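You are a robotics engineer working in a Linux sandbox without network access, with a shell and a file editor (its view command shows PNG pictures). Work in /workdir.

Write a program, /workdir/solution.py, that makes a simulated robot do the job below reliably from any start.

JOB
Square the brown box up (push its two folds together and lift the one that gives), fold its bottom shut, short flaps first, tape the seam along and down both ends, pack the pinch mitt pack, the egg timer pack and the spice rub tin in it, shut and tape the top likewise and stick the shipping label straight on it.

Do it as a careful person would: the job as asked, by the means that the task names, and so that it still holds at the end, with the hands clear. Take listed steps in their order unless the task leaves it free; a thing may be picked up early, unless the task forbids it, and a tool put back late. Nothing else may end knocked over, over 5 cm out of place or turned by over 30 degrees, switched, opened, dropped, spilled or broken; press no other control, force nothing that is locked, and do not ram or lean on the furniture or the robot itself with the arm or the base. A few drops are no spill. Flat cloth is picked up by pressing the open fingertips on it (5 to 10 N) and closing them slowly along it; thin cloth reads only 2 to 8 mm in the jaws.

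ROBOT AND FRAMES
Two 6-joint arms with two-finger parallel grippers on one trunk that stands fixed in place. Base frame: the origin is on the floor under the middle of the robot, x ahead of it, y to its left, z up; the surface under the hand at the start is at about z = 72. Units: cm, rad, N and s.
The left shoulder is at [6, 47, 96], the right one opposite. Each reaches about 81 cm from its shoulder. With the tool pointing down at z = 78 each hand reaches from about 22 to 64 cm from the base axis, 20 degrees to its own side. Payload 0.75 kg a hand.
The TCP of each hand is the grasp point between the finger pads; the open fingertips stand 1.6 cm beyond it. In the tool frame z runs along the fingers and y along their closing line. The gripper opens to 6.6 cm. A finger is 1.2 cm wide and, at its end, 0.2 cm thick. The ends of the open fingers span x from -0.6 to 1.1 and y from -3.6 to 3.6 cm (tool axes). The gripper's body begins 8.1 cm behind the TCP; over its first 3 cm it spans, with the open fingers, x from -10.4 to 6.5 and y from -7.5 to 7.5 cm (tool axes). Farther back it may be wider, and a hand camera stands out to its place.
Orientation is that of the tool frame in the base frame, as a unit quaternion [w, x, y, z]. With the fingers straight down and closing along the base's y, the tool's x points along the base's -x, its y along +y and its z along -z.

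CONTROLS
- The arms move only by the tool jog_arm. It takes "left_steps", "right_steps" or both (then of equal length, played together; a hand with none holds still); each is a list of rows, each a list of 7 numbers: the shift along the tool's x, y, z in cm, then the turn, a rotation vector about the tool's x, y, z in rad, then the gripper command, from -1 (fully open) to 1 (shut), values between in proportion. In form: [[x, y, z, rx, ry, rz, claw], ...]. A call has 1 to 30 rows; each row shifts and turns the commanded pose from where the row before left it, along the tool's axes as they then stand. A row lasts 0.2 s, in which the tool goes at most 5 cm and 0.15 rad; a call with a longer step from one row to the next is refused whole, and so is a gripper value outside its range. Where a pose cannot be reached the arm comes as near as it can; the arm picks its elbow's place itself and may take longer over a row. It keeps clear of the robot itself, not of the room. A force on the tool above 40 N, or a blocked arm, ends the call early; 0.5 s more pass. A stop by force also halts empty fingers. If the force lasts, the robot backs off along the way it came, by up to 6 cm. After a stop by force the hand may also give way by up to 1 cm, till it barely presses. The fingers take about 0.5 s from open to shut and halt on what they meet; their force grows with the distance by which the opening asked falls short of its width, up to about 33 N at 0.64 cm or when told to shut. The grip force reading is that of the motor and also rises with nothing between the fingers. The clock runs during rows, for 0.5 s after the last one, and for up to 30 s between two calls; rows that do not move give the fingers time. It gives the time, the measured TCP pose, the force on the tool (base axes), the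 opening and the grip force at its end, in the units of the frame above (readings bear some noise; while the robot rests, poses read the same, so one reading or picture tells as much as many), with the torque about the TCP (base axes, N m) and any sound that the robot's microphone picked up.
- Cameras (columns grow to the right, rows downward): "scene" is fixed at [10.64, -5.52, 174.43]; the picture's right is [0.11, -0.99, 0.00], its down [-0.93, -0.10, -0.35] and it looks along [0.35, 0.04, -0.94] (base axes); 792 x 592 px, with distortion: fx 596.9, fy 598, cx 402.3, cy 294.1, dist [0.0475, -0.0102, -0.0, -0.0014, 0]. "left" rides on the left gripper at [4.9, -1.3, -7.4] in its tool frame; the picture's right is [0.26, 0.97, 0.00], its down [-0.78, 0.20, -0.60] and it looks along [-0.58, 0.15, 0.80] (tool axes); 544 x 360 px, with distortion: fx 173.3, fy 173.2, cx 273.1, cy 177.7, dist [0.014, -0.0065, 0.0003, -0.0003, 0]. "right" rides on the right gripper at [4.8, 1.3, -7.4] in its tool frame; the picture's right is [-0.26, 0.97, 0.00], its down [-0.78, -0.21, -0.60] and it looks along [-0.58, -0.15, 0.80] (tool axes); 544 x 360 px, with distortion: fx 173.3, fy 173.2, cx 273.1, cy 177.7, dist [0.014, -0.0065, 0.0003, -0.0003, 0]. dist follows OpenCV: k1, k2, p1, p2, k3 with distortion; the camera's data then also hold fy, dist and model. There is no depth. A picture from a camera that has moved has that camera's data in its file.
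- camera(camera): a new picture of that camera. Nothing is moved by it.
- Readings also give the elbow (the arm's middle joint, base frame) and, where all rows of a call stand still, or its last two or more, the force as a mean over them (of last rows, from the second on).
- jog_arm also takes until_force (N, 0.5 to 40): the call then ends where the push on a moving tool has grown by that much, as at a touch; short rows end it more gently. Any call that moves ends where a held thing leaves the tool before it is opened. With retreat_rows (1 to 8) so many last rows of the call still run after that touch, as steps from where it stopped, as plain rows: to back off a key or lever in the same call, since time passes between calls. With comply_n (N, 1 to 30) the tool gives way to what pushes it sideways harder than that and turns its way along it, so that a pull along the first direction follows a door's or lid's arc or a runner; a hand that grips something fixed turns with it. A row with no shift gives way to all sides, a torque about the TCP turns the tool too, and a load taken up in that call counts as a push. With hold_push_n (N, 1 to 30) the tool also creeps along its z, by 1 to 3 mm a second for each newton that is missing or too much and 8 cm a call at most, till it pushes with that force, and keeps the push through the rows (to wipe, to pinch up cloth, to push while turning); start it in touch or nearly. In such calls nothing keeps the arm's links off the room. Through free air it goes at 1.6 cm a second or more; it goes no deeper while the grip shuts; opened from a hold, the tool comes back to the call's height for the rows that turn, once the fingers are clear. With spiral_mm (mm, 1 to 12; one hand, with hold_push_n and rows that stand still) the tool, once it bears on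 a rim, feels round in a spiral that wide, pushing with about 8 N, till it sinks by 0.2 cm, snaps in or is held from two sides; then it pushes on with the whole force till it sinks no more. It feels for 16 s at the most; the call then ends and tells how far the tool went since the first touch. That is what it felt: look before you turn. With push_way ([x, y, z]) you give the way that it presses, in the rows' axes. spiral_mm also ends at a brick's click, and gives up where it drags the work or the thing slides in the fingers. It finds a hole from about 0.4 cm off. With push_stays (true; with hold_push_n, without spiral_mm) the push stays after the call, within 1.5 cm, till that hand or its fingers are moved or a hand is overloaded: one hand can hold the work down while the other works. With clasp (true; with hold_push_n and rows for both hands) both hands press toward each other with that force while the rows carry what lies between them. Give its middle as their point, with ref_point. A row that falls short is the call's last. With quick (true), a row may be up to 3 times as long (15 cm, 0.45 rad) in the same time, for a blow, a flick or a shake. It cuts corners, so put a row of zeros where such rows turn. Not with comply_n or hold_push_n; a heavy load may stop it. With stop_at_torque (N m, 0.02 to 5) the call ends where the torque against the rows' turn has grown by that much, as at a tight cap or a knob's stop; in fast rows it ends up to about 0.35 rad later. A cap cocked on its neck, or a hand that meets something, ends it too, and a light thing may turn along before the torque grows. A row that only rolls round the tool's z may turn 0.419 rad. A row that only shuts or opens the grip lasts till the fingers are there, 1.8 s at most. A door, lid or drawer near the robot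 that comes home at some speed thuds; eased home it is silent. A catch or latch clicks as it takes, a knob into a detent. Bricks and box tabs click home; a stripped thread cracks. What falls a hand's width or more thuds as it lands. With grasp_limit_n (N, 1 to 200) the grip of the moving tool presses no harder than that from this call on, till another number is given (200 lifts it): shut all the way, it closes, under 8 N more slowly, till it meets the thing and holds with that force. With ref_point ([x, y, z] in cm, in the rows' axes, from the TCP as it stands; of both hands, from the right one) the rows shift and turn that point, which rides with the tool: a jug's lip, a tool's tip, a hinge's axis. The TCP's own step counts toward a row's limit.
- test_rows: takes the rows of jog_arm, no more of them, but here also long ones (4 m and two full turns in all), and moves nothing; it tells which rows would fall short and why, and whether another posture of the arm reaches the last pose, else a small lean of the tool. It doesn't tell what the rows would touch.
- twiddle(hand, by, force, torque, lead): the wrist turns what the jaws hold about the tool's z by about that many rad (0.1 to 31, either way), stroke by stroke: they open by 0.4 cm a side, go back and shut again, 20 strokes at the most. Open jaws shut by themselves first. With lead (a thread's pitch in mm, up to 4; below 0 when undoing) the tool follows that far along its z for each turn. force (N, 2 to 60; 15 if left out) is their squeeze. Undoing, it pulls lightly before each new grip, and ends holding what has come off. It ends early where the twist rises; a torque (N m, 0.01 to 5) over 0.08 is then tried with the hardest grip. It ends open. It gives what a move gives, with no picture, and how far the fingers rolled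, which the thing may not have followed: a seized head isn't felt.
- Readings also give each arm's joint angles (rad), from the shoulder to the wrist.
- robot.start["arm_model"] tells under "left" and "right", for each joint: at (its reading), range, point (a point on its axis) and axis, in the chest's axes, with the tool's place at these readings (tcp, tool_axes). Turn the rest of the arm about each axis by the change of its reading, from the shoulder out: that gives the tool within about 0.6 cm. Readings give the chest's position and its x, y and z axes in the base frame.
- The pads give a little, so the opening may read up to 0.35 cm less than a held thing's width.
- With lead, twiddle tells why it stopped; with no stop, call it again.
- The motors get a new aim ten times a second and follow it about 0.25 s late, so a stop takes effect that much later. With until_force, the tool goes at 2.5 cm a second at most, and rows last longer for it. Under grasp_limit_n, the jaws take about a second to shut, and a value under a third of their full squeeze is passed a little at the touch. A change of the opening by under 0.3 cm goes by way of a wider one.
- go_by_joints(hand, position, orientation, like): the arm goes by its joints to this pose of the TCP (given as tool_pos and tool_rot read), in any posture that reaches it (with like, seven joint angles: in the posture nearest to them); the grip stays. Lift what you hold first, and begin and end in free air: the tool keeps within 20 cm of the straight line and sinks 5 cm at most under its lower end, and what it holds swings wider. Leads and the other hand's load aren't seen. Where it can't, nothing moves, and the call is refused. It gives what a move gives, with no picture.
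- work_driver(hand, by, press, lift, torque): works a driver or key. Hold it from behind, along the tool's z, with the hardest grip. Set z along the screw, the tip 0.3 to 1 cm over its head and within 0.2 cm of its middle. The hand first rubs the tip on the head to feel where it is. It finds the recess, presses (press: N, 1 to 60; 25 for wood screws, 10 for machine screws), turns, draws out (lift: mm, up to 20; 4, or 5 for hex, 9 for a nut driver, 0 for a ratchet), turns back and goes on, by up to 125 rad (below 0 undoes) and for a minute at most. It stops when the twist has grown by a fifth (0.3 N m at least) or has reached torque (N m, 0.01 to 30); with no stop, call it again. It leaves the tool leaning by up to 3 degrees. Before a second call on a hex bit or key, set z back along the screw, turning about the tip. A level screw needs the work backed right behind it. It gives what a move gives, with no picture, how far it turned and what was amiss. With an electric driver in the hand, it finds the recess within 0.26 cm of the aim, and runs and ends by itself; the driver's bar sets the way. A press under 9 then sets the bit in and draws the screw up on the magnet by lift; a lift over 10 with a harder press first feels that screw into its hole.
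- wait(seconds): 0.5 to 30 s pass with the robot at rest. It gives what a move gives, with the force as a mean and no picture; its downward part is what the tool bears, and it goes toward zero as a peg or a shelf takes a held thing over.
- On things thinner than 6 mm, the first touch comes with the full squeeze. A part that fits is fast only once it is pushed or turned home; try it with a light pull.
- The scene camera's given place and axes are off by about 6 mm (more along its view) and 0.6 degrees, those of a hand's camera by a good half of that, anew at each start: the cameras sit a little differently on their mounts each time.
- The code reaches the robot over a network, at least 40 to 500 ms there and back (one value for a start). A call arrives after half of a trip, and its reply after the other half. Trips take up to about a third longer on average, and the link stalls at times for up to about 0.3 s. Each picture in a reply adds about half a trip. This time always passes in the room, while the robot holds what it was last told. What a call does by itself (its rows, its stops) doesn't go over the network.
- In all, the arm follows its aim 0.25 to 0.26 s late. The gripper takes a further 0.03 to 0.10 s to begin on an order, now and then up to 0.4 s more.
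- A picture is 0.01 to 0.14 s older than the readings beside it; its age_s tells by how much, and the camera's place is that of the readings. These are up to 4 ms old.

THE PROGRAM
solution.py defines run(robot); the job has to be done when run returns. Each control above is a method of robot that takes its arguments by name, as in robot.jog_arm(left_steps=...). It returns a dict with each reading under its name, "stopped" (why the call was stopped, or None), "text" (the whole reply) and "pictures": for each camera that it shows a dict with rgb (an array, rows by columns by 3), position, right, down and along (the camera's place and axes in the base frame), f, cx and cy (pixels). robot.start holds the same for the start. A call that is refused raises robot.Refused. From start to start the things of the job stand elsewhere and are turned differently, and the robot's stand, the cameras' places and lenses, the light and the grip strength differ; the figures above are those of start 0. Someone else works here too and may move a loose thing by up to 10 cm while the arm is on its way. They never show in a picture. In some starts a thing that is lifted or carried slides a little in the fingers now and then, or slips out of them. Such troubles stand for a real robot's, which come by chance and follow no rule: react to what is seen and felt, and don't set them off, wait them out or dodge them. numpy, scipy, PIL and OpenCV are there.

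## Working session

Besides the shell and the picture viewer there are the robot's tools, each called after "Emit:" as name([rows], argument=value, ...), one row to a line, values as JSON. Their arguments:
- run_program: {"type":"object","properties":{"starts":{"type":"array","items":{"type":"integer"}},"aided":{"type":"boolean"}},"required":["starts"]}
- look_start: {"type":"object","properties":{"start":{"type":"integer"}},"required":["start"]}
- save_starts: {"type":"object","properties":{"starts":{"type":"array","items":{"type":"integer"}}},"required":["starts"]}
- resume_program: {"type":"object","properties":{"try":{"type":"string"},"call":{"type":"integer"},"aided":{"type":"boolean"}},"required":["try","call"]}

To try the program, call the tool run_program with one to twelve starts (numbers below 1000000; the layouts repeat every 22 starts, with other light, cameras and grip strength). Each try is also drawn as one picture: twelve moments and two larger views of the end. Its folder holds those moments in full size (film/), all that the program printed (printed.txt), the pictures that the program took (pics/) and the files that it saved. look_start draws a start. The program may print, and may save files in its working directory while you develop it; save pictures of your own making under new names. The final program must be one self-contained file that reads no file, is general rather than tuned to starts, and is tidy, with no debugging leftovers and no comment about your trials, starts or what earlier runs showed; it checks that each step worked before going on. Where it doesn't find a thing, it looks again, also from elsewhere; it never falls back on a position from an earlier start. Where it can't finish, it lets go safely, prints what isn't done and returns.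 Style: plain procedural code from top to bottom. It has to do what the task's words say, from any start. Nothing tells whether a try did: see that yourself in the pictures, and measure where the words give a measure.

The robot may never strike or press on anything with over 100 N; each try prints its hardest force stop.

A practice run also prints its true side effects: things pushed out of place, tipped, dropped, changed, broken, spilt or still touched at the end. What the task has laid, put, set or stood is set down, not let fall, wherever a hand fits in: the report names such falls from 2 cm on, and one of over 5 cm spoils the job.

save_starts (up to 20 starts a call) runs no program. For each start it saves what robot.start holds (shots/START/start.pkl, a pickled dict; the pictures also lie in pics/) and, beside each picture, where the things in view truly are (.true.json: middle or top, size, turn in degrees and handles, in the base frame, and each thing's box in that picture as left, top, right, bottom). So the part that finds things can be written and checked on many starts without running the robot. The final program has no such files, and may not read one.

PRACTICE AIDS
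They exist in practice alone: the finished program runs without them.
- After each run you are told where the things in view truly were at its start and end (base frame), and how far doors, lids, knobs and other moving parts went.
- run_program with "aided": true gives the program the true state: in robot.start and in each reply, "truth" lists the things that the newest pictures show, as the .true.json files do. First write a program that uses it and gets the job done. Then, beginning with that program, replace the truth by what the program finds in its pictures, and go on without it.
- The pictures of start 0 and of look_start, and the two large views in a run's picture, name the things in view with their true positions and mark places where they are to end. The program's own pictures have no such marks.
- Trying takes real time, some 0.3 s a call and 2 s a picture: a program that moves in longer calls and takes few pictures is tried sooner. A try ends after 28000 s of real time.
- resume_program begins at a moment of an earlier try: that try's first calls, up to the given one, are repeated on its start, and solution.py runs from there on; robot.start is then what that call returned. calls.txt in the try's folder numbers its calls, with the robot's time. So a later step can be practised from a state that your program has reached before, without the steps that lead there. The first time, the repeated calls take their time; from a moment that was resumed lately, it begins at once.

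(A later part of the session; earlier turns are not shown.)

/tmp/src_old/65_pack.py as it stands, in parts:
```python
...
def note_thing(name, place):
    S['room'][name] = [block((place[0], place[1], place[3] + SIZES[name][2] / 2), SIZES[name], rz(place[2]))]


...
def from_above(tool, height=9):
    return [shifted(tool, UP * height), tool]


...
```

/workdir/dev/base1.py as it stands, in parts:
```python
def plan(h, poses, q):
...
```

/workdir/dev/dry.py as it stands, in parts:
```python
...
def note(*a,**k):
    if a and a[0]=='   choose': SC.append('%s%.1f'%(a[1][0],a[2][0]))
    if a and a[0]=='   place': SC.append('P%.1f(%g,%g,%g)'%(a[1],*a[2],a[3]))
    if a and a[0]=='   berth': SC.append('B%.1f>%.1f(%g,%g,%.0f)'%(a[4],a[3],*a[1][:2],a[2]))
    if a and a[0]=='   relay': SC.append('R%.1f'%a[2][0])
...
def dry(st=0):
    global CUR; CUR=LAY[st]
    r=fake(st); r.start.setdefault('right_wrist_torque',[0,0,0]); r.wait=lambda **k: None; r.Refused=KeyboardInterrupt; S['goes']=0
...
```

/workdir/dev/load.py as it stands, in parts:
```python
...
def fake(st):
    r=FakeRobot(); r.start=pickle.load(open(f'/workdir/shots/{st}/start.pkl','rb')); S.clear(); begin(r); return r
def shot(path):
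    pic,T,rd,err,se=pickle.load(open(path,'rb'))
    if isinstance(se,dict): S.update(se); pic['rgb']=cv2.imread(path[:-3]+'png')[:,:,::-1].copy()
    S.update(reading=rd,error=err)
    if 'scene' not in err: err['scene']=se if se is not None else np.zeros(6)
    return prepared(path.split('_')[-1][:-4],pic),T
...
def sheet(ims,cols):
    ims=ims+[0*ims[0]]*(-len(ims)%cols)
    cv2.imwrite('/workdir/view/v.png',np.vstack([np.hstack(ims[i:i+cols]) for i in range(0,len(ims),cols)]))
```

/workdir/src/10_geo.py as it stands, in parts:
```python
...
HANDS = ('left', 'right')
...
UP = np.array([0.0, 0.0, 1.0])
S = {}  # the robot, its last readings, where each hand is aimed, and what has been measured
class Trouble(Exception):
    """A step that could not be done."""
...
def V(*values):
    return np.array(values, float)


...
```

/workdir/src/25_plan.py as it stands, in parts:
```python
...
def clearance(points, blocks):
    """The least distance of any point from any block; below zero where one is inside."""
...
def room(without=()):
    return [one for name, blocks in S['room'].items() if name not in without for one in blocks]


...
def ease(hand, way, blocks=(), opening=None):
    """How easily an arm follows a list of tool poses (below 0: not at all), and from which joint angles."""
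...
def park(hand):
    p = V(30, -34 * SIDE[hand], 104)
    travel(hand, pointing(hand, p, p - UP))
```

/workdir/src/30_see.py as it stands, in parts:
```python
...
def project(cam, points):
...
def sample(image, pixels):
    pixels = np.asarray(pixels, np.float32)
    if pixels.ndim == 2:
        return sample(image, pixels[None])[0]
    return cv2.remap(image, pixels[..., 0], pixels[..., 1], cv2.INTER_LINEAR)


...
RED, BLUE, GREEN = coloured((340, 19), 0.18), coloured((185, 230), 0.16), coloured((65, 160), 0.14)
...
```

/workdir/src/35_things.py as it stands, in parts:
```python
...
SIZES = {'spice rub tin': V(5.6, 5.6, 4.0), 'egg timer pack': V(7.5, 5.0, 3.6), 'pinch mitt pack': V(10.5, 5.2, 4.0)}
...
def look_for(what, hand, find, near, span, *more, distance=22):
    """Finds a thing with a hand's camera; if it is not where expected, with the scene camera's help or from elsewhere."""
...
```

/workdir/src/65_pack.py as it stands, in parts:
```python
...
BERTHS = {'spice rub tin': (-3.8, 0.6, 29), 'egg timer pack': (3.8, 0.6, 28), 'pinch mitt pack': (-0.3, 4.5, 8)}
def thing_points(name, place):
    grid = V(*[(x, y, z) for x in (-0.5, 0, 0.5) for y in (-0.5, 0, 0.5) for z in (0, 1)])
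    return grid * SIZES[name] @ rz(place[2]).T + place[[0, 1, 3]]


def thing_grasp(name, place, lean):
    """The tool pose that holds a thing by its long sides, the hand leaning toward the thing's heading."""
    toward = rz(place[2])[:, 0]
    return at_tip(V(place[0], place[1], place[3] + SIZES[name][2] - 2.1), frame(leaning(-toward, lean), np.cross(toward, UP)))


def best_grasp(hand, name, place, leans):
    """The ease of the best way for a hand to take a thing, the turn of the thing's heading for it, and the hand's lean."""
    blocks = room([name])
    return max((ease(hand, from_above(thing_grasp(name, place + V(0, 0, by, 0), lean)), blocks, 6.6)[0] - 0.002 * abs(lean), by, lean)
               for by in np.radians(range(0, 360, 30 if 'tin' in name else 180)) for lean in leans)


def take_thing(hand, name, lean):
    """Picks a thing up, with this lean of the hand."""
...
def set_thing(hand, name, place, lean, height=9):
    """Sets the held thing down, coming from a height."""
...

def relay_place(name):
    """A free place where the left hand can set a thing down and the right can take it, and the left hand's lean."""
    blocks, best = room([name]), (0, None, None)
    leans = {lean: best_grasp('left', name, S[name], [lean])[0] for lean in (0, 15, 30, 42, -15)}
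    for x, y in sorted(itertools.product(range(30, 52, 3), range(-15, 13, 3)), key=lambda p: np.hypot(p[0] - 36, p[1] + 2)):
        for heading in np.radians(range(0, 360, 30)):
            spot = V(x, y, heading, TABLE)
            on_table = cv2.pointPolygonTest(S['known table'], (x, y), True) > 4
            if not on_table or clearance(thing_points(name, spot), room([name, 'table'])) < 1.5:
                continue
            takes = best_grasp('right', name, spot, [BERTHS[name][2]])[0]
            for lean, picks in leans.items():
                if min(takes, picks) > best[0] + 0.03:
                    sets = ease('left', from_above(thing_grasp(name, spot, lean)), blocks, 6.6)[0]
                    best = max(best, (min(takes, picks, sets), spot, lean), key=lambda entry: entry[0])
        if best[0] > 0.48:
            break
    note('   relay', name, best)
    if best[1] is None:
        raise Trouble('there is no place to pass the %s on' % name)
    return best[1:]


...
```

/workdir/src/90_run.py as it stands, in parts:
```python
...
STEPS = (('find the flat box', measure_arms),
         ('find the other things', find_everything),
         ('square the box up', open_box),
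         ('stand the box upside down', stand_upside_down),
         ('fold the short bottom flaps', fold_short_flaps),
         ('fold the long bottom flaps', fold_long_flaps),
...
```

```bash
cd /workdir && cat dev/dry.py && cat dev/dryall dev/L && cat dev/load.py
```

```text
exec(open('/workdir/dev/load.py').read())
import traceback
exec(open('/workdir/src/50_square.py').read().replace('if not 29 < span < 38','if False'))
LAY=pickle.load(open('/workdir/dev/layouts.pkl','rb')); SC=[]; H={'n':0}
def show(*a,**k): pass
state=th=checkpoint=check_unmoved=check_grip=look=show
def note(*a,**k):
    if a and a[0]=='   choose': SC.append('%s%.1f'%(a[1][0],a[2][0]))
    if a and a[0]=='   place': SC.append('P%.1f(%g,%g,%g)'%(a[1],*a[2],a[3]))
    if a and a[0]=='   berth': SC.append('B%.1f>%.1f(%g,%g,%.0f)'%(a[4],a[3],*a[1][:2],a[2]))
    if a and a[0]=='   relay': SC.append('R%.1f'%a[2][0])
def play(paths,rest=1,**o):
    for h,p in paths.items(): S['aim'][h]=nearest_posture(h,*forward(h,p[-1]),p[-1])
def run_joints(h,path): S['aim'][h]=path[-1]
def joints(h): return S['aim'][h] if h in S['aim'] else np.delete(S['reading'][h+'_joint angles'],2)
def find_flat(c,near,*a): return near if 'box' in S else V(*CUR['flat'])
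def find_gun(c,near,*a): return V(*CUR['gun'])
def find_label(c,near,*a): return V(*CUR['label'])
def find_tray(c,near,*a): return V(*CUR['tray'])
def find_leaflet(c,near,*a): return V(*CUR['leaflet'])
def find_thing(c,near,span,name): return S.get(name,V(*CUR[name]))
def fit_box(cams,numbers,stance,most): return 0.9,numbers,stance
def camera_against_flat(c,p): return dict(name=CAM[0])
CAM=['scene']
def look(n): CAM[0]=n
def refined(c,sh,t,start,*a): return start,1
H['truth']={}
exec(open('/workdir/src/60_gun.py').read().replace('if missing < 1.2','if True'))
exec(open('/workdir/src/70_label.py').read().replace('white = np','white = 1 or np').replace('place, match = refined(cams, stuck, bright, search(','place, match = (V(0,0,S["box"][2]),1) or (cams,(').replace('told(','0 and told('))
_dt=draw_tape
def draw_tape(p,t): _dt(p,t); return {1,2,3}
_begin=begin
exec(open('/workdir/src/90_run.py').read())
def calibrate(v,p): return p
def dry(st=0):
    global CUR; CUR=LAY[st]
    r=fake(st); r.start.setdefault('right_wrist_torque',[0,0,0]); r.wait=lambda **k: None; r.Refused=KeyboardInterrupt; S['goes']=0
def dry_all(st,first=0,last=99):
    dry(st); out=[]; t=time.time()
    for i,(what,step) in enumerate(STEPS[:last+1]):
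        del SC[:]
        try: step()
        except Trouble as e:
            tb=traceback.extract_tb(sys.exc_info()[2]); out.append('%d:%s !! %s @ %s'%(i,' '.join(SC),e,[(f.name,f.lineno) for f in tb[1:-1]])); break
        low=[s for s in SC if s[0] not in 'lr' or float(s[1:])<0.55]
        if low: out.append('%d:%s'%(i,' '.join(low)))
    print(st,'%.0fs'%(time.time()-t),' | '.join(out),flush=True)
#!/bin/bash
cd /workdir; export OMP_NUM_THREADS=1 OPENBLAS_NUM_THREADS=1
timeout 550 python3 dev/t51.py 0 1 2 3 4 5 6 7 8 9 10 > /tmp/a.txt 2>&1 &  timeout 550 python3 dev/t51.py 11 12 13 14 15 16 17 18 19 20 21 > /tmp/b.txt 2>&1; wait; cat /tmp/a.txt /tmp/b.txt | sed -E 's/ \| [0-9]+:P(1\.[0-9]|0\.[89])\([^)]*\)//g; s/ \| 1[0-2]:R0\.[5-9]//g' | cut -c1-250
#!/bin/bash
# L run start from to : log lines of steps from..to
awk -v a=$3 -v b=$4 '/^=== /{s=$2} s>=a && s<=b' /workdir/runs/$1_start$2/log.txt | sed -E 's/ (bbf|btf|fbf|ftf|lbf|ltf|rbf|rtf|rw|bw):-?[0-9]+//g; s/ +/ /g; s/\[ /[/g; s/\. /  /g; s/\.\]/]/g; s/ +/ /g' | grep -v CHECKPOINT | cut -c1-${5:-200}
import glob,pickle,json,sys,time
for f in sorted(glob.glob('/workdir/src/*.py')): exec(compile(open(f).read(),f,'exec'))
np.set_printoptions(precision=2, suppress=True, linewidth=170)
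def TT(st):
    T={}
    for s in (st,(st+22)%44):
        if s>39: continue
        for c in ('left','right','scene'):
            for t in json.load(open(f'/workdir/shots/{s}/pics/000_{c}.true.json'))['things']: T.setdefault(t['name'],t)
    return T
class FakeRobot: pass
def fake(st):
    r=FakeRobot(); r.start=pickle.load(open(f'/workdir/shots/{st}/start.pkl','rb')); S.clear(); begin(r); return r
def shot(path):
    pic,T,rd,err,se=pickle.load(open(path,'rb'))
    if isinstance(se,dict): S.update(se); pic['rgb']=cv2.imread(path[:-3]+'png')[:,:,::-1].copy()
    S.update(reading=rd,error=err)
    if 'scene' not in err: err['scene']=se if se is not None else np.zeros(6)
    return prepared(path.split('_')[-1][:-4],pic),T
def rectify(cam,origin,a,b,ar,br,k=30):
    u,v=np.meshgrid(np.arange(ar[0],ar[1],1/k),np.arange(br[1],br[0],-1/k))
    im=cv2.remap(cam['rgb'],*[np.ascontiguousarray(x) for x in np.moveaxis(project(cam,origin+u[...,None]*a+v[...,None]*b).astype(np.float32),-1,0)],cv2.INTER_CUBIC)[:,:,::-1].copy()
    for x in range(int(np.ceil(ar[0])),int(ar[1])+1):
        for y in range(int(np.ceil(br[0])),int(br[1])+1):
            cv2.circle(im,(int((x-ar[0])*k),int((br[1]-y)*k)),2 if x%5==0 and y%5==0 else 1,(255,255,0) if x%5==0 or y%5==0 else (0,200,0),-1)
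        if x%5==0: cv2.putText(im,str(x),(int((x-ar[0])*k),12),0,0.45,(255,0,0))
    for y in range(int(np.ceil(br[0])),int(br[1])+1):
        if y%5==0: cv2.putText(im,str(y),(0,int((br[1]-y)*k)),0,0.45,(255,0,0))
    return im
def note(*a): pass
def told(*a): pass
def true_flat(T):
    if 'brown box' in T: b=T['brown box']; return V(*b['centre'][:2],np.radians(b['yaw']))
    scene=prepared('scene',S['robot'].start['pictures']['scene'])
    return fit_edges([scene], flat_shape, search_flat(scene), (3, 3, 0.1), card_mask, (12, 8, 5, 3, 2))[0]
def true_room(T):
    for n in SIZES:
        t=T[n]; note_thing(n,V(*t['centre'][:2],np.radians(t['yaw']),72.4))
    if 'prize tray' in T:
        t=T['prize tray']; S['room']['tray']=[block(t['centre'],t['size'],rz(np.radians(t['yaw'])))]
    t=T['shipping label']; h=np.radians(t['yaw']+90); S['room']['feeder']=[block(V(*t['centre'])+rz(h)[:,0]*2.6-UP*3.8,(11.8,12,7.5),rz(h))]
    if 'red tape gun' in T: t = T['red tape gun']; note_gun(V(*t['centre'][:2], np.radians(t['yaw'])))
    t=T.get('box leaflet')
    if t: S['room']['leaflet']=[block(t['centre'],t['size'],rz(np.radians(t['yaw'])))]
    else: del S['room']['leaflet']
def RUN(st): return sorted(glob.glob(f'/workdir/runs/*_start{st}/truth.pk'))[-1][:-9]
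def TR(st): return pickle.load(open(RUN(st)+'/truth.pk','rb'))
HAVE=sorted({int(f.split('start')[1].split('/')[0]) for f in glob.glob('/workdir/runs/*/truth.pk')})
def overlay(cam,shape,tone,size=260,pad=1.25):
    P,Tg,O,seen=shape; use=seen(cam)&((P-cam['position'])@cam['along']>2); px=project(cam,P)
    tgt,nrm,good,free=find_edges(cam,P,Tg,O,2,tone(cam).astype(np.float32),cam['free'])
    hit=good&(np.abs(((px-tgt)*nrm).sum(1))<1)
    q=np.clip(px[use],0,cam['rgb'].shape[1::-1]) if use.any() else V((0,0),(100,100)); c=(q.max(0)+q.min(0))/2; k=size/max((q.max(0)-q.min(0)).max()*pad,30)
    im=cam['rgb'][:,:,::-1].copy(); im[cam['free']<0.5]//=2
    im=cv2.warpAffine(im,V((k,0,size/2-k*c[0]),(0,k,size/2-k*c[1])),(size,size),flags=cv2.INTER_CUBIC)
    for p,h,f in zip(px[use],hit[use],free[use]): cv2.circle(im,((p-c)*k+size/2).astype(int).tolist(),1,(0,255,0) if h else (255,0,255) if f else (255,128,0),-1)
    return im
def sheet(ims,cols):
    ims=ims+[0*ims[0]]*(-len(ims)%cols)
    cv2.imwrite('/workdir/view/v.png',np.vstack([np.hstack(ims[i:i+cols]) for i in range(0,len(ims),cols)]))
```

```bash
cd /workdir && dev/L 083 31 9 12 170 | tail -42; dev/L 083 36 9 12 170 | tail -30
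```

```text
=== 10 pack the spice rub tin go 0 call 337 t800 cpu 31
 relay spice rub tin (np.float64(0.635360058196774), array([36 , -6 , 1.57, 72 ]), 15)
 saw [340] spice rub tin [45.21 23.44 -1.47] ERR [0.41 -0.76 2.53] [0.8 0.7] 
at thing [345] l tip [45.36 23.48 74.34] lag [0.14 0.04 0.11] [0 -0 0] F [1 0 6] gap 5.4
set [351] l tip [35.92 -5.77 73.93] lag [-0.07 0.22 -0.12] [0 0 -0] F [-9 13 6] gap 5.4
 saw [356] spice rub tin [35.99 -5.29 90.5 ] ERR [0.39 -0.49 -26.5 ] [0.59 0.34] 
at thing [360] r tip [35.97 -5.09 73.92] lag [-0.03 0.19 0.02] [0 -0 0] F [-5 -12 5] gap 5.43
set [365] r tip [37.88 -32 74.75] lag [0.01 -0.19 0.09] [-0 0 -0] F [-7 -3 5] gap 5.43
# packed [369] t871 lw:88 | ([38.0, -35.4, 77.2], -180.0, 90)
 saw [369] spice rub tin [37.88 -31.8 90.17] ERR [-0.02 -0.4 33.17] [] 
=== 11 pack the egg timer pack go 0 call 369 t871 cpu 33
 relay egg timer pack (np.float64(0.5206913965512925), array([30 , -6 , 4.71, 72 ]), 0)
 saw [372] egg timer pack [44.56 14.29 -4.64] ERR [0.46 -0.71 -0.64] [0.95 1 ] 
at thing [375] l tip [44.54 14.32 73.85] lag [-0.03 0.03 -0 ] [-0 -0 0] F [2 -2 6] gap 4.84
set [380] l tip [30.13 -5.72 73.54] lag [0.12 0.26 -0.11] [0 -0 0] F [-5 9 4] gap 4.84
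 saw [385] egg timer pack [30.28 -6 270.27] ERR [0.38 -0.6 -0.73] [0.98 0.98] 
at thing [389] r tip [30.35 -5.76 73.32] lag [0.07 0.23 -0.14] [0 -0 -0] F [-4 -9 4] gap 0.0
TROUBLE 389 the egg timer pack is not properly in the right hand [('<lambda>', 2288), ('pack', 2171), ('take_thing', 2094), ('check_grip', 400)]
=== 11 pack the egg timer pack go 1 call 395 t934 cpu 34
 saw [400] box [37.81 -27.82 -0.14] [-1 3 -0 -1 -1] ERR [0.11 -0.62 -0.61] [0.79] lw:88
Traceback (most recent call last):
 File "solution.py", line 2429, in run
 _run(robot); checkpoint(str(LAST + 1))
 ~~~~^^^^^^^
 File "solution.py", line 2345, in run
 if succeeds(step):
 ~~~~~~~~^^^^^^
 File "solution.py", line 2300, in succeeds
 action()
 ~~~~~~^^
 File "solution.py", line 2417, in f
 step()
 ~~~~^^
 File "solution.py", line 2288, in <lambda>
 ('pack the egg timer pack', lambda: pack('egg timer pack')),
 ~~~~^^^^^^^^^^^^^^^^^^
 File "solution.py", line 2164, in pack
 note_thing(name, look_for(name, HANDS[S[name][1] < 0], find_thing, S[name], 14, name))
 ~~~~~^^^^^^^^^^^^^^^^
TypeError: tuple indices must be integers or slices, not numpy.bool

END call 400 t945 cpu 34
 saw [391] pinch mitt pack [43.55 19.43 -50.81] ERR [-1.25 0.53 0.19] [0.96 0.77] 
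at thing [396] l tip [43.57 19.29 74.37] lag [0.01 -0.14 0.15] [0 -0 0] F [0 -0 5] gap 5.02
set [402] l tip [29.69 -5.89 74.11] lag [-0.3 0.1 0.07] [0 0 -0] F [-5 11 5] gap 5.02
 saw [409] pinch mitt pack [29.52 -5.67 150.15] ERR [-0.48 0.63 0.15] [0.92 0.92] 
at thing [414] r tip [29.51 -5.56 73.83] lag [-0.01 0.11 -0.03] [0 -0 -0] F [-1 -3 3] gap 0.02
TROUBLE 414 the pinch mitt pack is not properly in the right hand [('<lambda>', 2289), ('pack', 2171), ('take_thing', 2094), ('check_grip', 400)]
=== 12 pack the pinch mitt pack go 1 call 420 t903 cpu 37
 saw [427] box [37.64 -28.33 -1.11] [-0 3 1 -0 -1] ERR [-0.16 1.02 0.07] [0.7] lw:89
Traceback (most recent call last):
 File "solution.py", line 2429, in run
 _run(robot); checkpoint(str(LAST + 1))
 ~~~~^^^^^^^
 File "solution.py", line 2345, in run
 if succeeds(step):
 ~~~~~~~~^^^^^^
 File "solution.py", line 2300, in succeeds
 action()
 ~~~~~~^^
 File "solution.py", line 2417, in f
 step()
 ~~~~^^
 File "solution.py", line 2289, in <lambda>
 ('pack the pinch mitt pack', lambda: pack('pinch mitt pack')),
 ~~~~^^^^^^^^^^^^^^^^^^^
 File "solution.py", line 2164, in pack
 note_thing(name, look_for(name, HANDS[S[name][1] < 0], find_thing, S[name], 14, name))
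 ~~~~~^^^^^^^^^^^^^^^^
TypeError: tuple indices must be integers or slices, not numpy.bool

END call 427 t916 cpu 38
```

```bash
cd /workdir && python3 - <<'E'
import re
p='src/65_pack.py'; s=open(p).read()
s=s.replace('''def relay_place(name):
    """A free place where the left hand can set a thing down and the right can take it, and the left hand's lean."""
    blocks, best = room([name]), (0, None, None)
    leans = {lean: best_grasp('left', name, S[name], [lean])[0] for lean in (0, 15, 30, 42, -15)}
''','''def relay_plan(hand, name):
    """How easily a hand can set a thing down where the right takes it well, that place, and the hand's lean."""
    blocks, best = room([name]), (0, None, None)
    leans = {lean: best_grasp(hand, name, S[name], [lean])[0] for lean in (0, 15, 30, 42, -15, 55, -30)}
    if max(leans.values()) <= 0.03:
        return best
''')
s=s.replace("sets = ease('left', from_above(thing_grasp(name, spot, lean)), blocks, 6.6)[0]","sets = ease(hand, from_above(thing_grasp(name, spot, lean)), blocks, 6.6)[0]")
s=s.replace('''        if best[0] > 0.48:
            break
    note('   relay', name, best)
    if best[1] is None:
        raise Trouble('there is no place to pass the %s on' % name)
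    return best[1:]
''','''        if best[0] > min(0.48, max(leans.values()) - 0.04):
            break
    note('   relay', name, best)
    return best
''')
s=s.replace('''        note_thing(name, look_for(name, HANDS[S[name][1] < 0], find_thing, S[name], 14, name))
    if best_grasp('right', name, S[name], [lean])[0] < 0.45:
        park('right')
        spot, left_lean = relay_place(name)
        take_thing('left', name, left_lean)
        set_thing('left', name, spot, left_lean)
''','''        note_thing(name, look_for(name, 'left' if S[name][1] > 0 else 'right', find_thing, S[name], 14, name))
    direct = best_grasp('right', name, S[name], [lean])[0]
    if direct < 0.45:
        (score, spot, first_lean), hand = max(((relay_plan(hand, name), hand) for hand in HANDS), key=lambda plan: plan[0][0])
        if score > max(direct, 0):
            park(HANDS[hand == 'left'])
            take_thing(hand, name, first_lean)
            set_thing(hand, name, spot, first_lean)
''')
open(p,'w').write(s)
E
cat dev/t51.py; cat > dev/t60.py <<'E'
exec(open('/workdir/dev/dry.py').read())
rng=np.random.default_rng(0)
for st in map(int,sys.argv[1:]):
    dry(st)
    for i,(what,step) in enumerate(STEPS[:10]): step()
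    out=[]
    for name in SIZES:
        lean=BERTHS[name][2]; home=S[name].copy()
        sc,spot,l=relay_plan('left',name)
        res=[]
        for origin in (spot,home):
          r=''
          for k in range(8):
            a=k*np.pi/4+rng.uniform(0,.7); d=rng.uniform(5,10); p=origin+V(d*np.cos(a),d*np.sin(a),0,0)
            if clearance(thing_points(name,p),room([name,'table','tray']))<0.8: r+=' '; continue
            note_thing(name,p)
            direct=best_grasp('right',name,p,[lean])[0]
            if direct>0.1: r+='d'; continue
            g={h:max(best_grasp(h,name,p,[l])[0] for l in (0,15,30,42,-15,55,-30)) for h in HANDS}
            if max(g.values())>0.05: r+=max(g,key=g.get)[0]; continue
            r+='X'; out.append((name[:3],p[:2].round().tolist(),round(np.degrees(p[2]))))
          res.append(r)
        print(st,name[:5],spot[:2],round(np.degrees(spot[2])),res,S['box'][:2],flush=True)
        del S['room'][name]
    print('   ',out)
E
export OMP_NUM_THREADS=1 OPENBLAS_NUM_THREADS=1; (timeout 500 python3 dev/t60.py 0 2 4 6 9 > /tmp/a.txt 2>&1 &  timeout 500 python3 dev/t60.py 14 16 18 20 12 > /tmp/b.txt 2>&1; wait); cat /tmp/a.txt /tmp/b.txt
```

```text
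exec(open('/workdir/dev/dry.py').read())
for st in map(int,sys.argv[1:]): dry_all(st)
0 spice [36. -3.] 0 ['dddddddd', '   ldddd'] [ 38. -24.]
0 egg t [36.  0.] 180 ['ddllddXd', '  llllll'] [ 38. -24.]
0 pinch [36. -3.] 0 ['dldddXXd', 'llllllll'] [ 38. -24.]
    [('egg', [39.0, -9.0], 180), ('pin', [33.0, -9.0], 0), ('pin', [40.0, -12.0], 0)]
2 spice [36.  0.] 0 ['ddddl  d', 'llll   l'] [ 38. -17.]
2 egg t [36.  0.] 330 ['llld   d', 'llll  Xl'] [ 38. -17.]
2 pinch [36.  0.] 240 ['drdd   d', 'llllllll'] [ 38. -17.]
    [('egg', [42.0, 22.0], -22)]
4 spice [36. -3.] 60 ['ddddd  d', 'lllll   '] [ 38. -20.]
4 egg t [36.  0.] 0 ['lddrdX X', 'lllll   '] [ 38. -20.]
4 pinch [36. -3.] 60 ['drddr   ', 'llllllll'] [ 38. -20.]
    [('egg', [31.0, -6.0], 0), ('egg', [45.0, -4.0], 0)]
6 spice [36.  0.] 0 ['ddddr   ', ' lllll  '] [ 38. -17.]
6 egg t [36.  0.] 330 ['llldl   ', '  llll  '] [ 38. -17.]
6 pinch [36.  0.] 240 ['lldd    ', 'llllllll'] [ 38. -17.]
    []
9 spice [33. -3.] 60 ['  dddddd', 'lllll  l'] [ 38. -27.]
9 egg t [33. -3.] 150 ['  dddddd', 'llll   l'] [ 38. -27.]
9 pinch [36. -3.] 150 ['dldddddd', 'llllddll'] [ 38. -27.]
    []
14 spice [39. -6.] 120 ['dddddddd', '    ddd '] [ 38. -30.]
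14 egg t [39. -6.] 120 ['dddddddd', '  llllll'] [ 38. -30.]
14 pinch [30. -6.] 150 ['ddd  drd', 'llllllll'] [ 38. -30.]
    []
16 spice [36. -3.] 0 ['d dddddd', 'llll   l'] [ 38. -25.]
16 egg t [36.  0.] 150 ['l lddddd', 'llll  ll'] [ 38. -25.]
16 pinch [36. -3.] 0 ['dldddXdd', 'llllldll'] [ 38. -25.]
    [('pin', [31.0, -12.0], 0)]
18 spice [36. -3.] 0 ['dddddd d', 'l   dddl'] [ 38. -22.]
18 egg t [36.  0.] 0 ['lddrdrXd', '   lllll'] [ 38. -22.]
18 pinch [36. -3.] 0 ['dldddXXd', ' llllll '] [ 38. -22.]
    [('egg', [37.0, -9.0], 0), ('pin', [34.0, -8.0], 0), ('pin', [37.0, -8.0], 0)]
20 spice [42. -9.] 120 ['dd  dddd', 'lllld   '] [ 38. -32.]
20 egg t [ 36. -12.] 90 ['d   dddd', 'lllll  l'] [ 38. -32.]
20 pinch [ 30. -15.] 90 ['ddrX   r', 'lllddddd'] [ 38. -32.]
    [('pin', [25.0, -12.0], 90)]
12 spice [36. -3.] 60 ['dddd   l', 'll   dll'] [ 38. -20.]
12 egg t [36.  0.] 0 ['ldddd Xr', 'l   llll'] [ 38. -20.]
12 pinch [36. -3.] 60 ['dldd    ', 'llllllll'] [ 38. -20.]
    [('egg', [37.0, -8.0], 0)]
```

```bash
cd /workdir && dev/L 083 40 1 1 150 | head -40; cd runs/083_start40; ls *.png | head -40 | tr '\n' ' '
```

```text
=== 1 find the other things go 0 call 31 t65 cpu 6
 saw [34] leaflet [66.2 -19.5 -75 ] ERR [-9.4 -3.1 0 ] [0 0.23] 
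 saw [36] gun [42.82 -45.02 1.68] ERR [0.12 -0.42 -0.32] [0.97 1 ] 
 saw [39] spice rub tin [42.93 12.6 -0.28] ERR [-2.07 1.7 5.72] [0.28 0.33] 
 saw [41] spice rub tin [42.92 12.62 -0.38] ERR [-2.08 1.72 5.62] [0.29 0.33] 
 saw [42] spice rub tin [41 20 0] ERR [-4 9.1 6 ] [0 0] 
 saw [44] spice rub tin [42.95 12.51 -0.38] ERR [-2.05 1.61 5.62] [0.28 0.32] 
 saw [45] spice rub tin [41 20 0] ERR [-4 9.1 6 ] [0 0] 
 saw [47] spice rub tin [40.27 20.26 0.09] ERR [-4.73 9.36 6.09] [0.03 0 ] 
 saw [48] spice rub tin [41 20 0] ERR [-4 9.1 6 ] [0 0] 
 saw [50] spice rub tin [45.04 10.64 -0.46] ERR [0.04 -0.26 5.54] [0.93 0.2 ] 
 saw [51] spice rub tin [41 20 0] ERR [-4 9.1 6 ] [0 0] 
TROUBLE 51 the spice rub tin is not to be seen [('find_everything', 1241), ('look_for', 992)]
=== 1 find the other things go 1 call 57 t103 cpu 9
 saw [60] leaflet [66.2 -19.5 -75 ] ERR [-9.4 -3.1 0 ] [0 0.24] 
 saw [62] gun [42.85 -45 1.66] ERR [0.15 -0.4 -0.34] [0.98 1 ] 
 saw [65] spice rub tin [42.8 12.55 0.01] ERR [-2.2 1.65 6.01] [0.3 0.32] 
 saw [67] spice rub tin [42.9 12.55 -0.11] ERR [-2.1 1.65 5.89] [0.29 0.33] 
 saw [68] spice rub tin [41 20 0] ERR [-4 9.1 6 ] [0 0] 
 saw [70] spice rub tin [42.95 12.53 -0.37] ERR [-2.05 1.63 5.63] [0.28 0.31] 
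 saw [71] spice rub tin [41 20 0] ERR [-4 9.1 6 ] [0 0] 
 saw [73] spice rub tin [41.98 20.07 -0.57] ERR [-3.02 9.17 5.43] [0.07 0 ] 
 saw [74] spice rub tin [41 20 0] ERR [-4 9.1 6 ] [0 0] 
 saw [76] spice rub tin [44.62 10.56 -0.06] ERR [-0.38 -0.34 5.94] [0.97 0.06] 
 saw [77] spice rub tin [41 20 0] ERR [-4 9.1 6 ] [0 0] 
TROUBLE 77 the spice rub tin is not to be seen [('find_everything', 1241), ('look_for', 992)]
=== 1 find the other things go 2 call 83 t142 cpu 12
 saw [86] leaflet [66.2 -19.5 -75 ] ERR [-9.4 -3.1 0 ] [0 0.23] 
 saw [88] gun [42.86 -45.02 1.62] ERR [0.16 -0.42 -0.38] [1 1] 
 saw [91] spice rub tin [42.98 12.58 -0.16] ERR [-2.02 1.68 5.84] [0.27 0.31] 
 saw [93] spice rub tin [42.94 12.57 -0.01] ERR [-2.06 1.67 5.99] [0.18 0.33] 
 saw [94] spice rub tin [41 20 0] ERR [-4 9.1 6 ] [0 0] 
 saw [96] spice rub tin [43 12.54 -0.31] ERR [-2 1.64 5.69] [0.2 0.34] 
 saw [97] spice rub tin [41 20 0] ERR [-4 9.1 6 ] [0 0] 
 saw [99] spice rub tin [42.01 20.08 -0.39] ERR [-2.99 9.18 5.61] [0.05 0 ] 
 saw [100] spice rub tin [41 20 0] ERR [-4 9.1 6 ] [0 0] 
 saw [102] spice rub tin [44.63 10.56 -0.17] ERR [-0.37 -0.34 5.83] [0.96 0.12] 
 saw [103] spice rub tin [41 20 0] ERR [-4 9.1 6 ] [0 0] 
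TROUBLE 103 the spice rub tin is not to be seen [('find_everything', 1241), ('look_for', 992)]
END call 109 t180 cpu 14
0003_scene.png 0005_left.png 0007_left.png 0009_left.png 0012_left.png 0015_left.png 0017_left.png 0020_right.png 0022_right.png 0024_right.png 0026_right.png 0028_right.png 0030_right.png 0033_right.png 0034_scene.png 0036_right.png 0039_left.png 0041_left.png 0042_scene.png 0044_left.png 0045_scene.png 0047_left.png 0048_scene.png 0050_left.png 0051_scene.png 0059_right.png 0060_scene.png 0062_right.png 0065_left.png 0067_left.png 0068_scene.png 0070_left.png 0071_scene.png 0073_left.png 0074_scene.png 0076_left.png 0077_scene.png 0085_right.png 0086_scene.png 0088_right.png 
```

```bash
cd /workdir && cat > dev/t61.py <<'E'
exec(open('/workdir/dev/load.py').read())
fake(0); ims=[]
for f in ('0039_left','0050_left','0076_left','0015_left'):
    cam,T=shot('/workdir/runs/083_start40/%s.pkl'%f)
    p=V(45,10.9,0,72.4); c=project(cam,V(45,10.9,75)).astype(int)
    crop=lambda im: cv2.resize(cv2.getRectSubPix(im,(90,90),c.astype(float).tolist()),(270,270),interpolation=cv2.INTER_CUBIC)
    ims+=[crop(cam['rgb'][:,:,::-1].copy()),crop(np.dstack([(GREEN(cam)*255).astype(np.uint8)]*3))]
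    for q in (V(45,10.9,76.4),V(43,12.6,74)):
        print(f,sample(cam['hsv'],project(cam,q)[None]))
sheet(ims,4)
E
python3 dev/t61.py
```

```text
0039_left [[79.07  0.08  0.91]]
0039_left [[100.84   0.41   0.19]]
0050_left [[81.85  0.11  0.96]]
0050_left [[98.4   0.35  0.2 ]]
0076_left [[81.05  0.1   0.92]]
0076_left [[97.32  0.38  0.18]]
0015_left [[0. 0. 0.]]
0015_left [[0. 0. 0.]]
```

View /workdir/view/v.png

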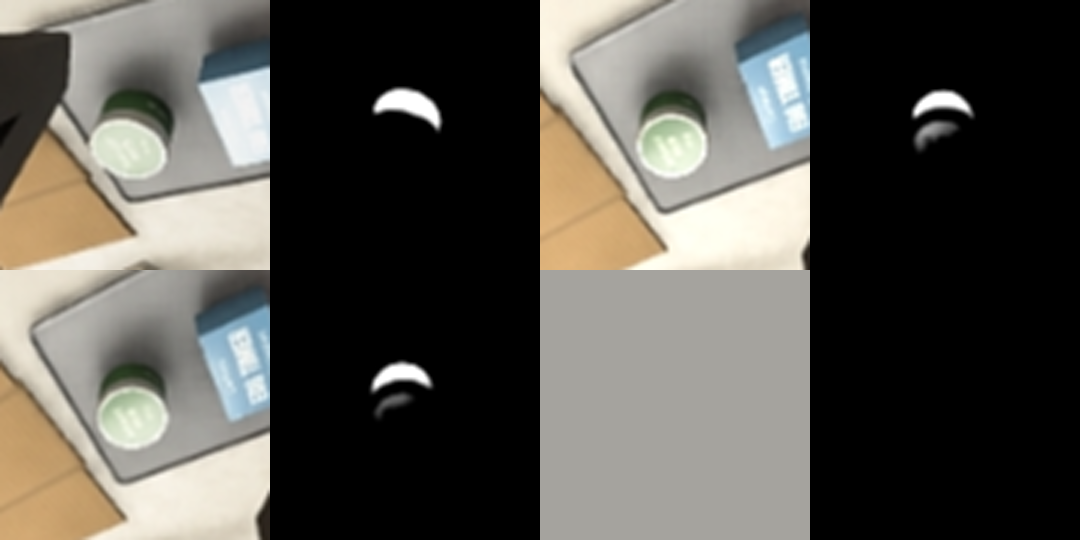

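```bash
cd /workdir && cat > dev/t62.py <<'E'
exec(open('/workdir/dev/load.py').read())
import re
fake(0)
CASES=[]
for lg in sorted(glob.glob('/workdir/runs/08[1-9]_start*/log.txt')+glob.glob('/workdir/runs/09*_start*/log.txt')):
    d=lg[:-7]
    for m in re.finditer(r'saw \[(\d+)\] (spice rub tin|egg timer pack|pinch mitt pack)',open(lg).read()):
        f=glob.glob(d+'%04d_*.pkl'%int(m[1]))
        if f and 'scene' not in f[0] : CASES.append((f[0],m[2]))
def neutral(cam):
    h,s,v=np.moveaxis(cam['hsv'],-1,0); use=(s<0.2)&(v>0.45)&(cam['free']>0.5)
    c=np.median(cam['soft'][use],0); return c/c.mean()
if __name__=='__main__':
    print(len(CASES)); seen=set()
    for f,n in CASES:
        k=f.split('/')[3]+f[-8:]
        if k in seen: continue
        seen.add(k); cam,T=shot(f); c=neutral(cam); 
        if n not in T: continue
        t=T[n]; top=V(*t['centre'])+UP*1.9; pts=V(*[top+(a,b,0) for a in (-1.5,0,1.5) for b in (-1.5,0,1.5)])
        bal=cv2.cvtColor((cam['soft']/c/255).astype(np.float32),cv2.COLOR_RGB2HSV)
        print(f[14:-4],c,np.median(sample(cam['hsv'],project(cam,pts)),0),np.median(sample(bal,project(cam,pts)),0))
E
python3 dev/t62.py
```

```text
130
081_start10/0040_left [1.03 1.01 0.96] [112.33   0.25   0.64] [120.48   0.22   0.63]
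081_start13/0039_left [1.03 1.02 0.94] [109.62   0.06   0.84] [196.74   0.08   0.85]
081_start20/0037_left [1.02 1.01 0.97] [112.52   0.32   0.4 ] [118.17   0.3    0.4 ]
081_start3/0039_left [1.01 1.01 0.99] [118.62   0.31   0.47] [120.5    0.3    0.47]
081_start6/0041_left [1.05 1.01 0.94] [106.92   0.44   0.45] [115.61   0.4    0.44]
081_start9/0040_left [1.06 1.02 0.92] [95.97  0.22  0.66] [124.1    0.16   0.65]
082_start10/0040_left [1.03 1.01 0.96] [112.39   0.25   0.63] [120.21   0.22   0.63]
082_start13/0039_left [1.03 1.02 0.94] [109.64   0.06   0.84] [195.23   0.08   0.84]
082_start20/0037_left [1.02 1.01 0.97] [112.96   0.34   0.4 ] [118.56   0.31   0.4 ]
082_start3/0039_left [1.01 1.01 0.99] [118.54   0.31   0.48] [120.61   0.29   0.48]
082_start3/0517_right [1.04 1.01 0.95] [112.33   0.15   0.67] [137.68   0.16   0.66]
082_start6/0041_left [1.05 1.01 0.94] [107.35   0.44   0.45] [116.01   0.39   0.44]
082_start9/0040_left [1.06 1.02 0.92] [95.93  0.22  0.66] [129.94   0.17   0.65]
083_start28/0039_left [1.04 1.01 0.95] [106.36   0.43   0.4 ] [114.58   0.39   0.4 ]
083_start28/0432_right [1.03 1.02 0.95] [109.25   0.11   0.75] [151.02   0.1    0.74]
083_start29/0039_left [1.05 1.02 0.93] [103.78   0.43   0.39] [114.01   0.37   0.38]
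083_start29/0357_right [1.06 1.03 0.92] [96.1   0.26  0.53] [120.     0.19   0.51]
083_start31/0040_left [1.04 1.01 0.95] [100.69   0.2    0.52] [124.44   0.16   0.51]
083_start31/0356_right [1.05 1.01 0.94] [92.15  0.17  0.64] [135.33   0.09   0.64]
083_start34/0039_left [1.06 1.   0.94] [69.09  0.05  0.95] [197.44   0.08   0.97]
083_start34/0362_right [1.04 1.02 0.94] [106.47   0.16   0.64] [141.2    0.14   0.63]
083_start36/0040_left [1.05 1.01 0.94] [101.55   0.29   0.6 ] [119.58   0.23   0.59]
083_start36/0344_right [1.06 1.02 0.92] [108.93   0.45   0.47] [120.36   0.39   0.47]
083_start38/0040_left [1.05 1.02 0.93] [97.6   0.32  0.55] [115.05   0.26   0.54]
083_start38/0371_right [1.03 1.02 0.95] [109.34   0.26   0.56] [125.98   0.21   0.55]
083_start40/0039_left [1.05 1.03 0.92] [83.13  0.09  0.89] [191.51   0.07   0.88]
083_start42/0037_left [1.05 1.02 0.94] [100.18   0.29   0.56] [116.09   0.23   0.55]
```

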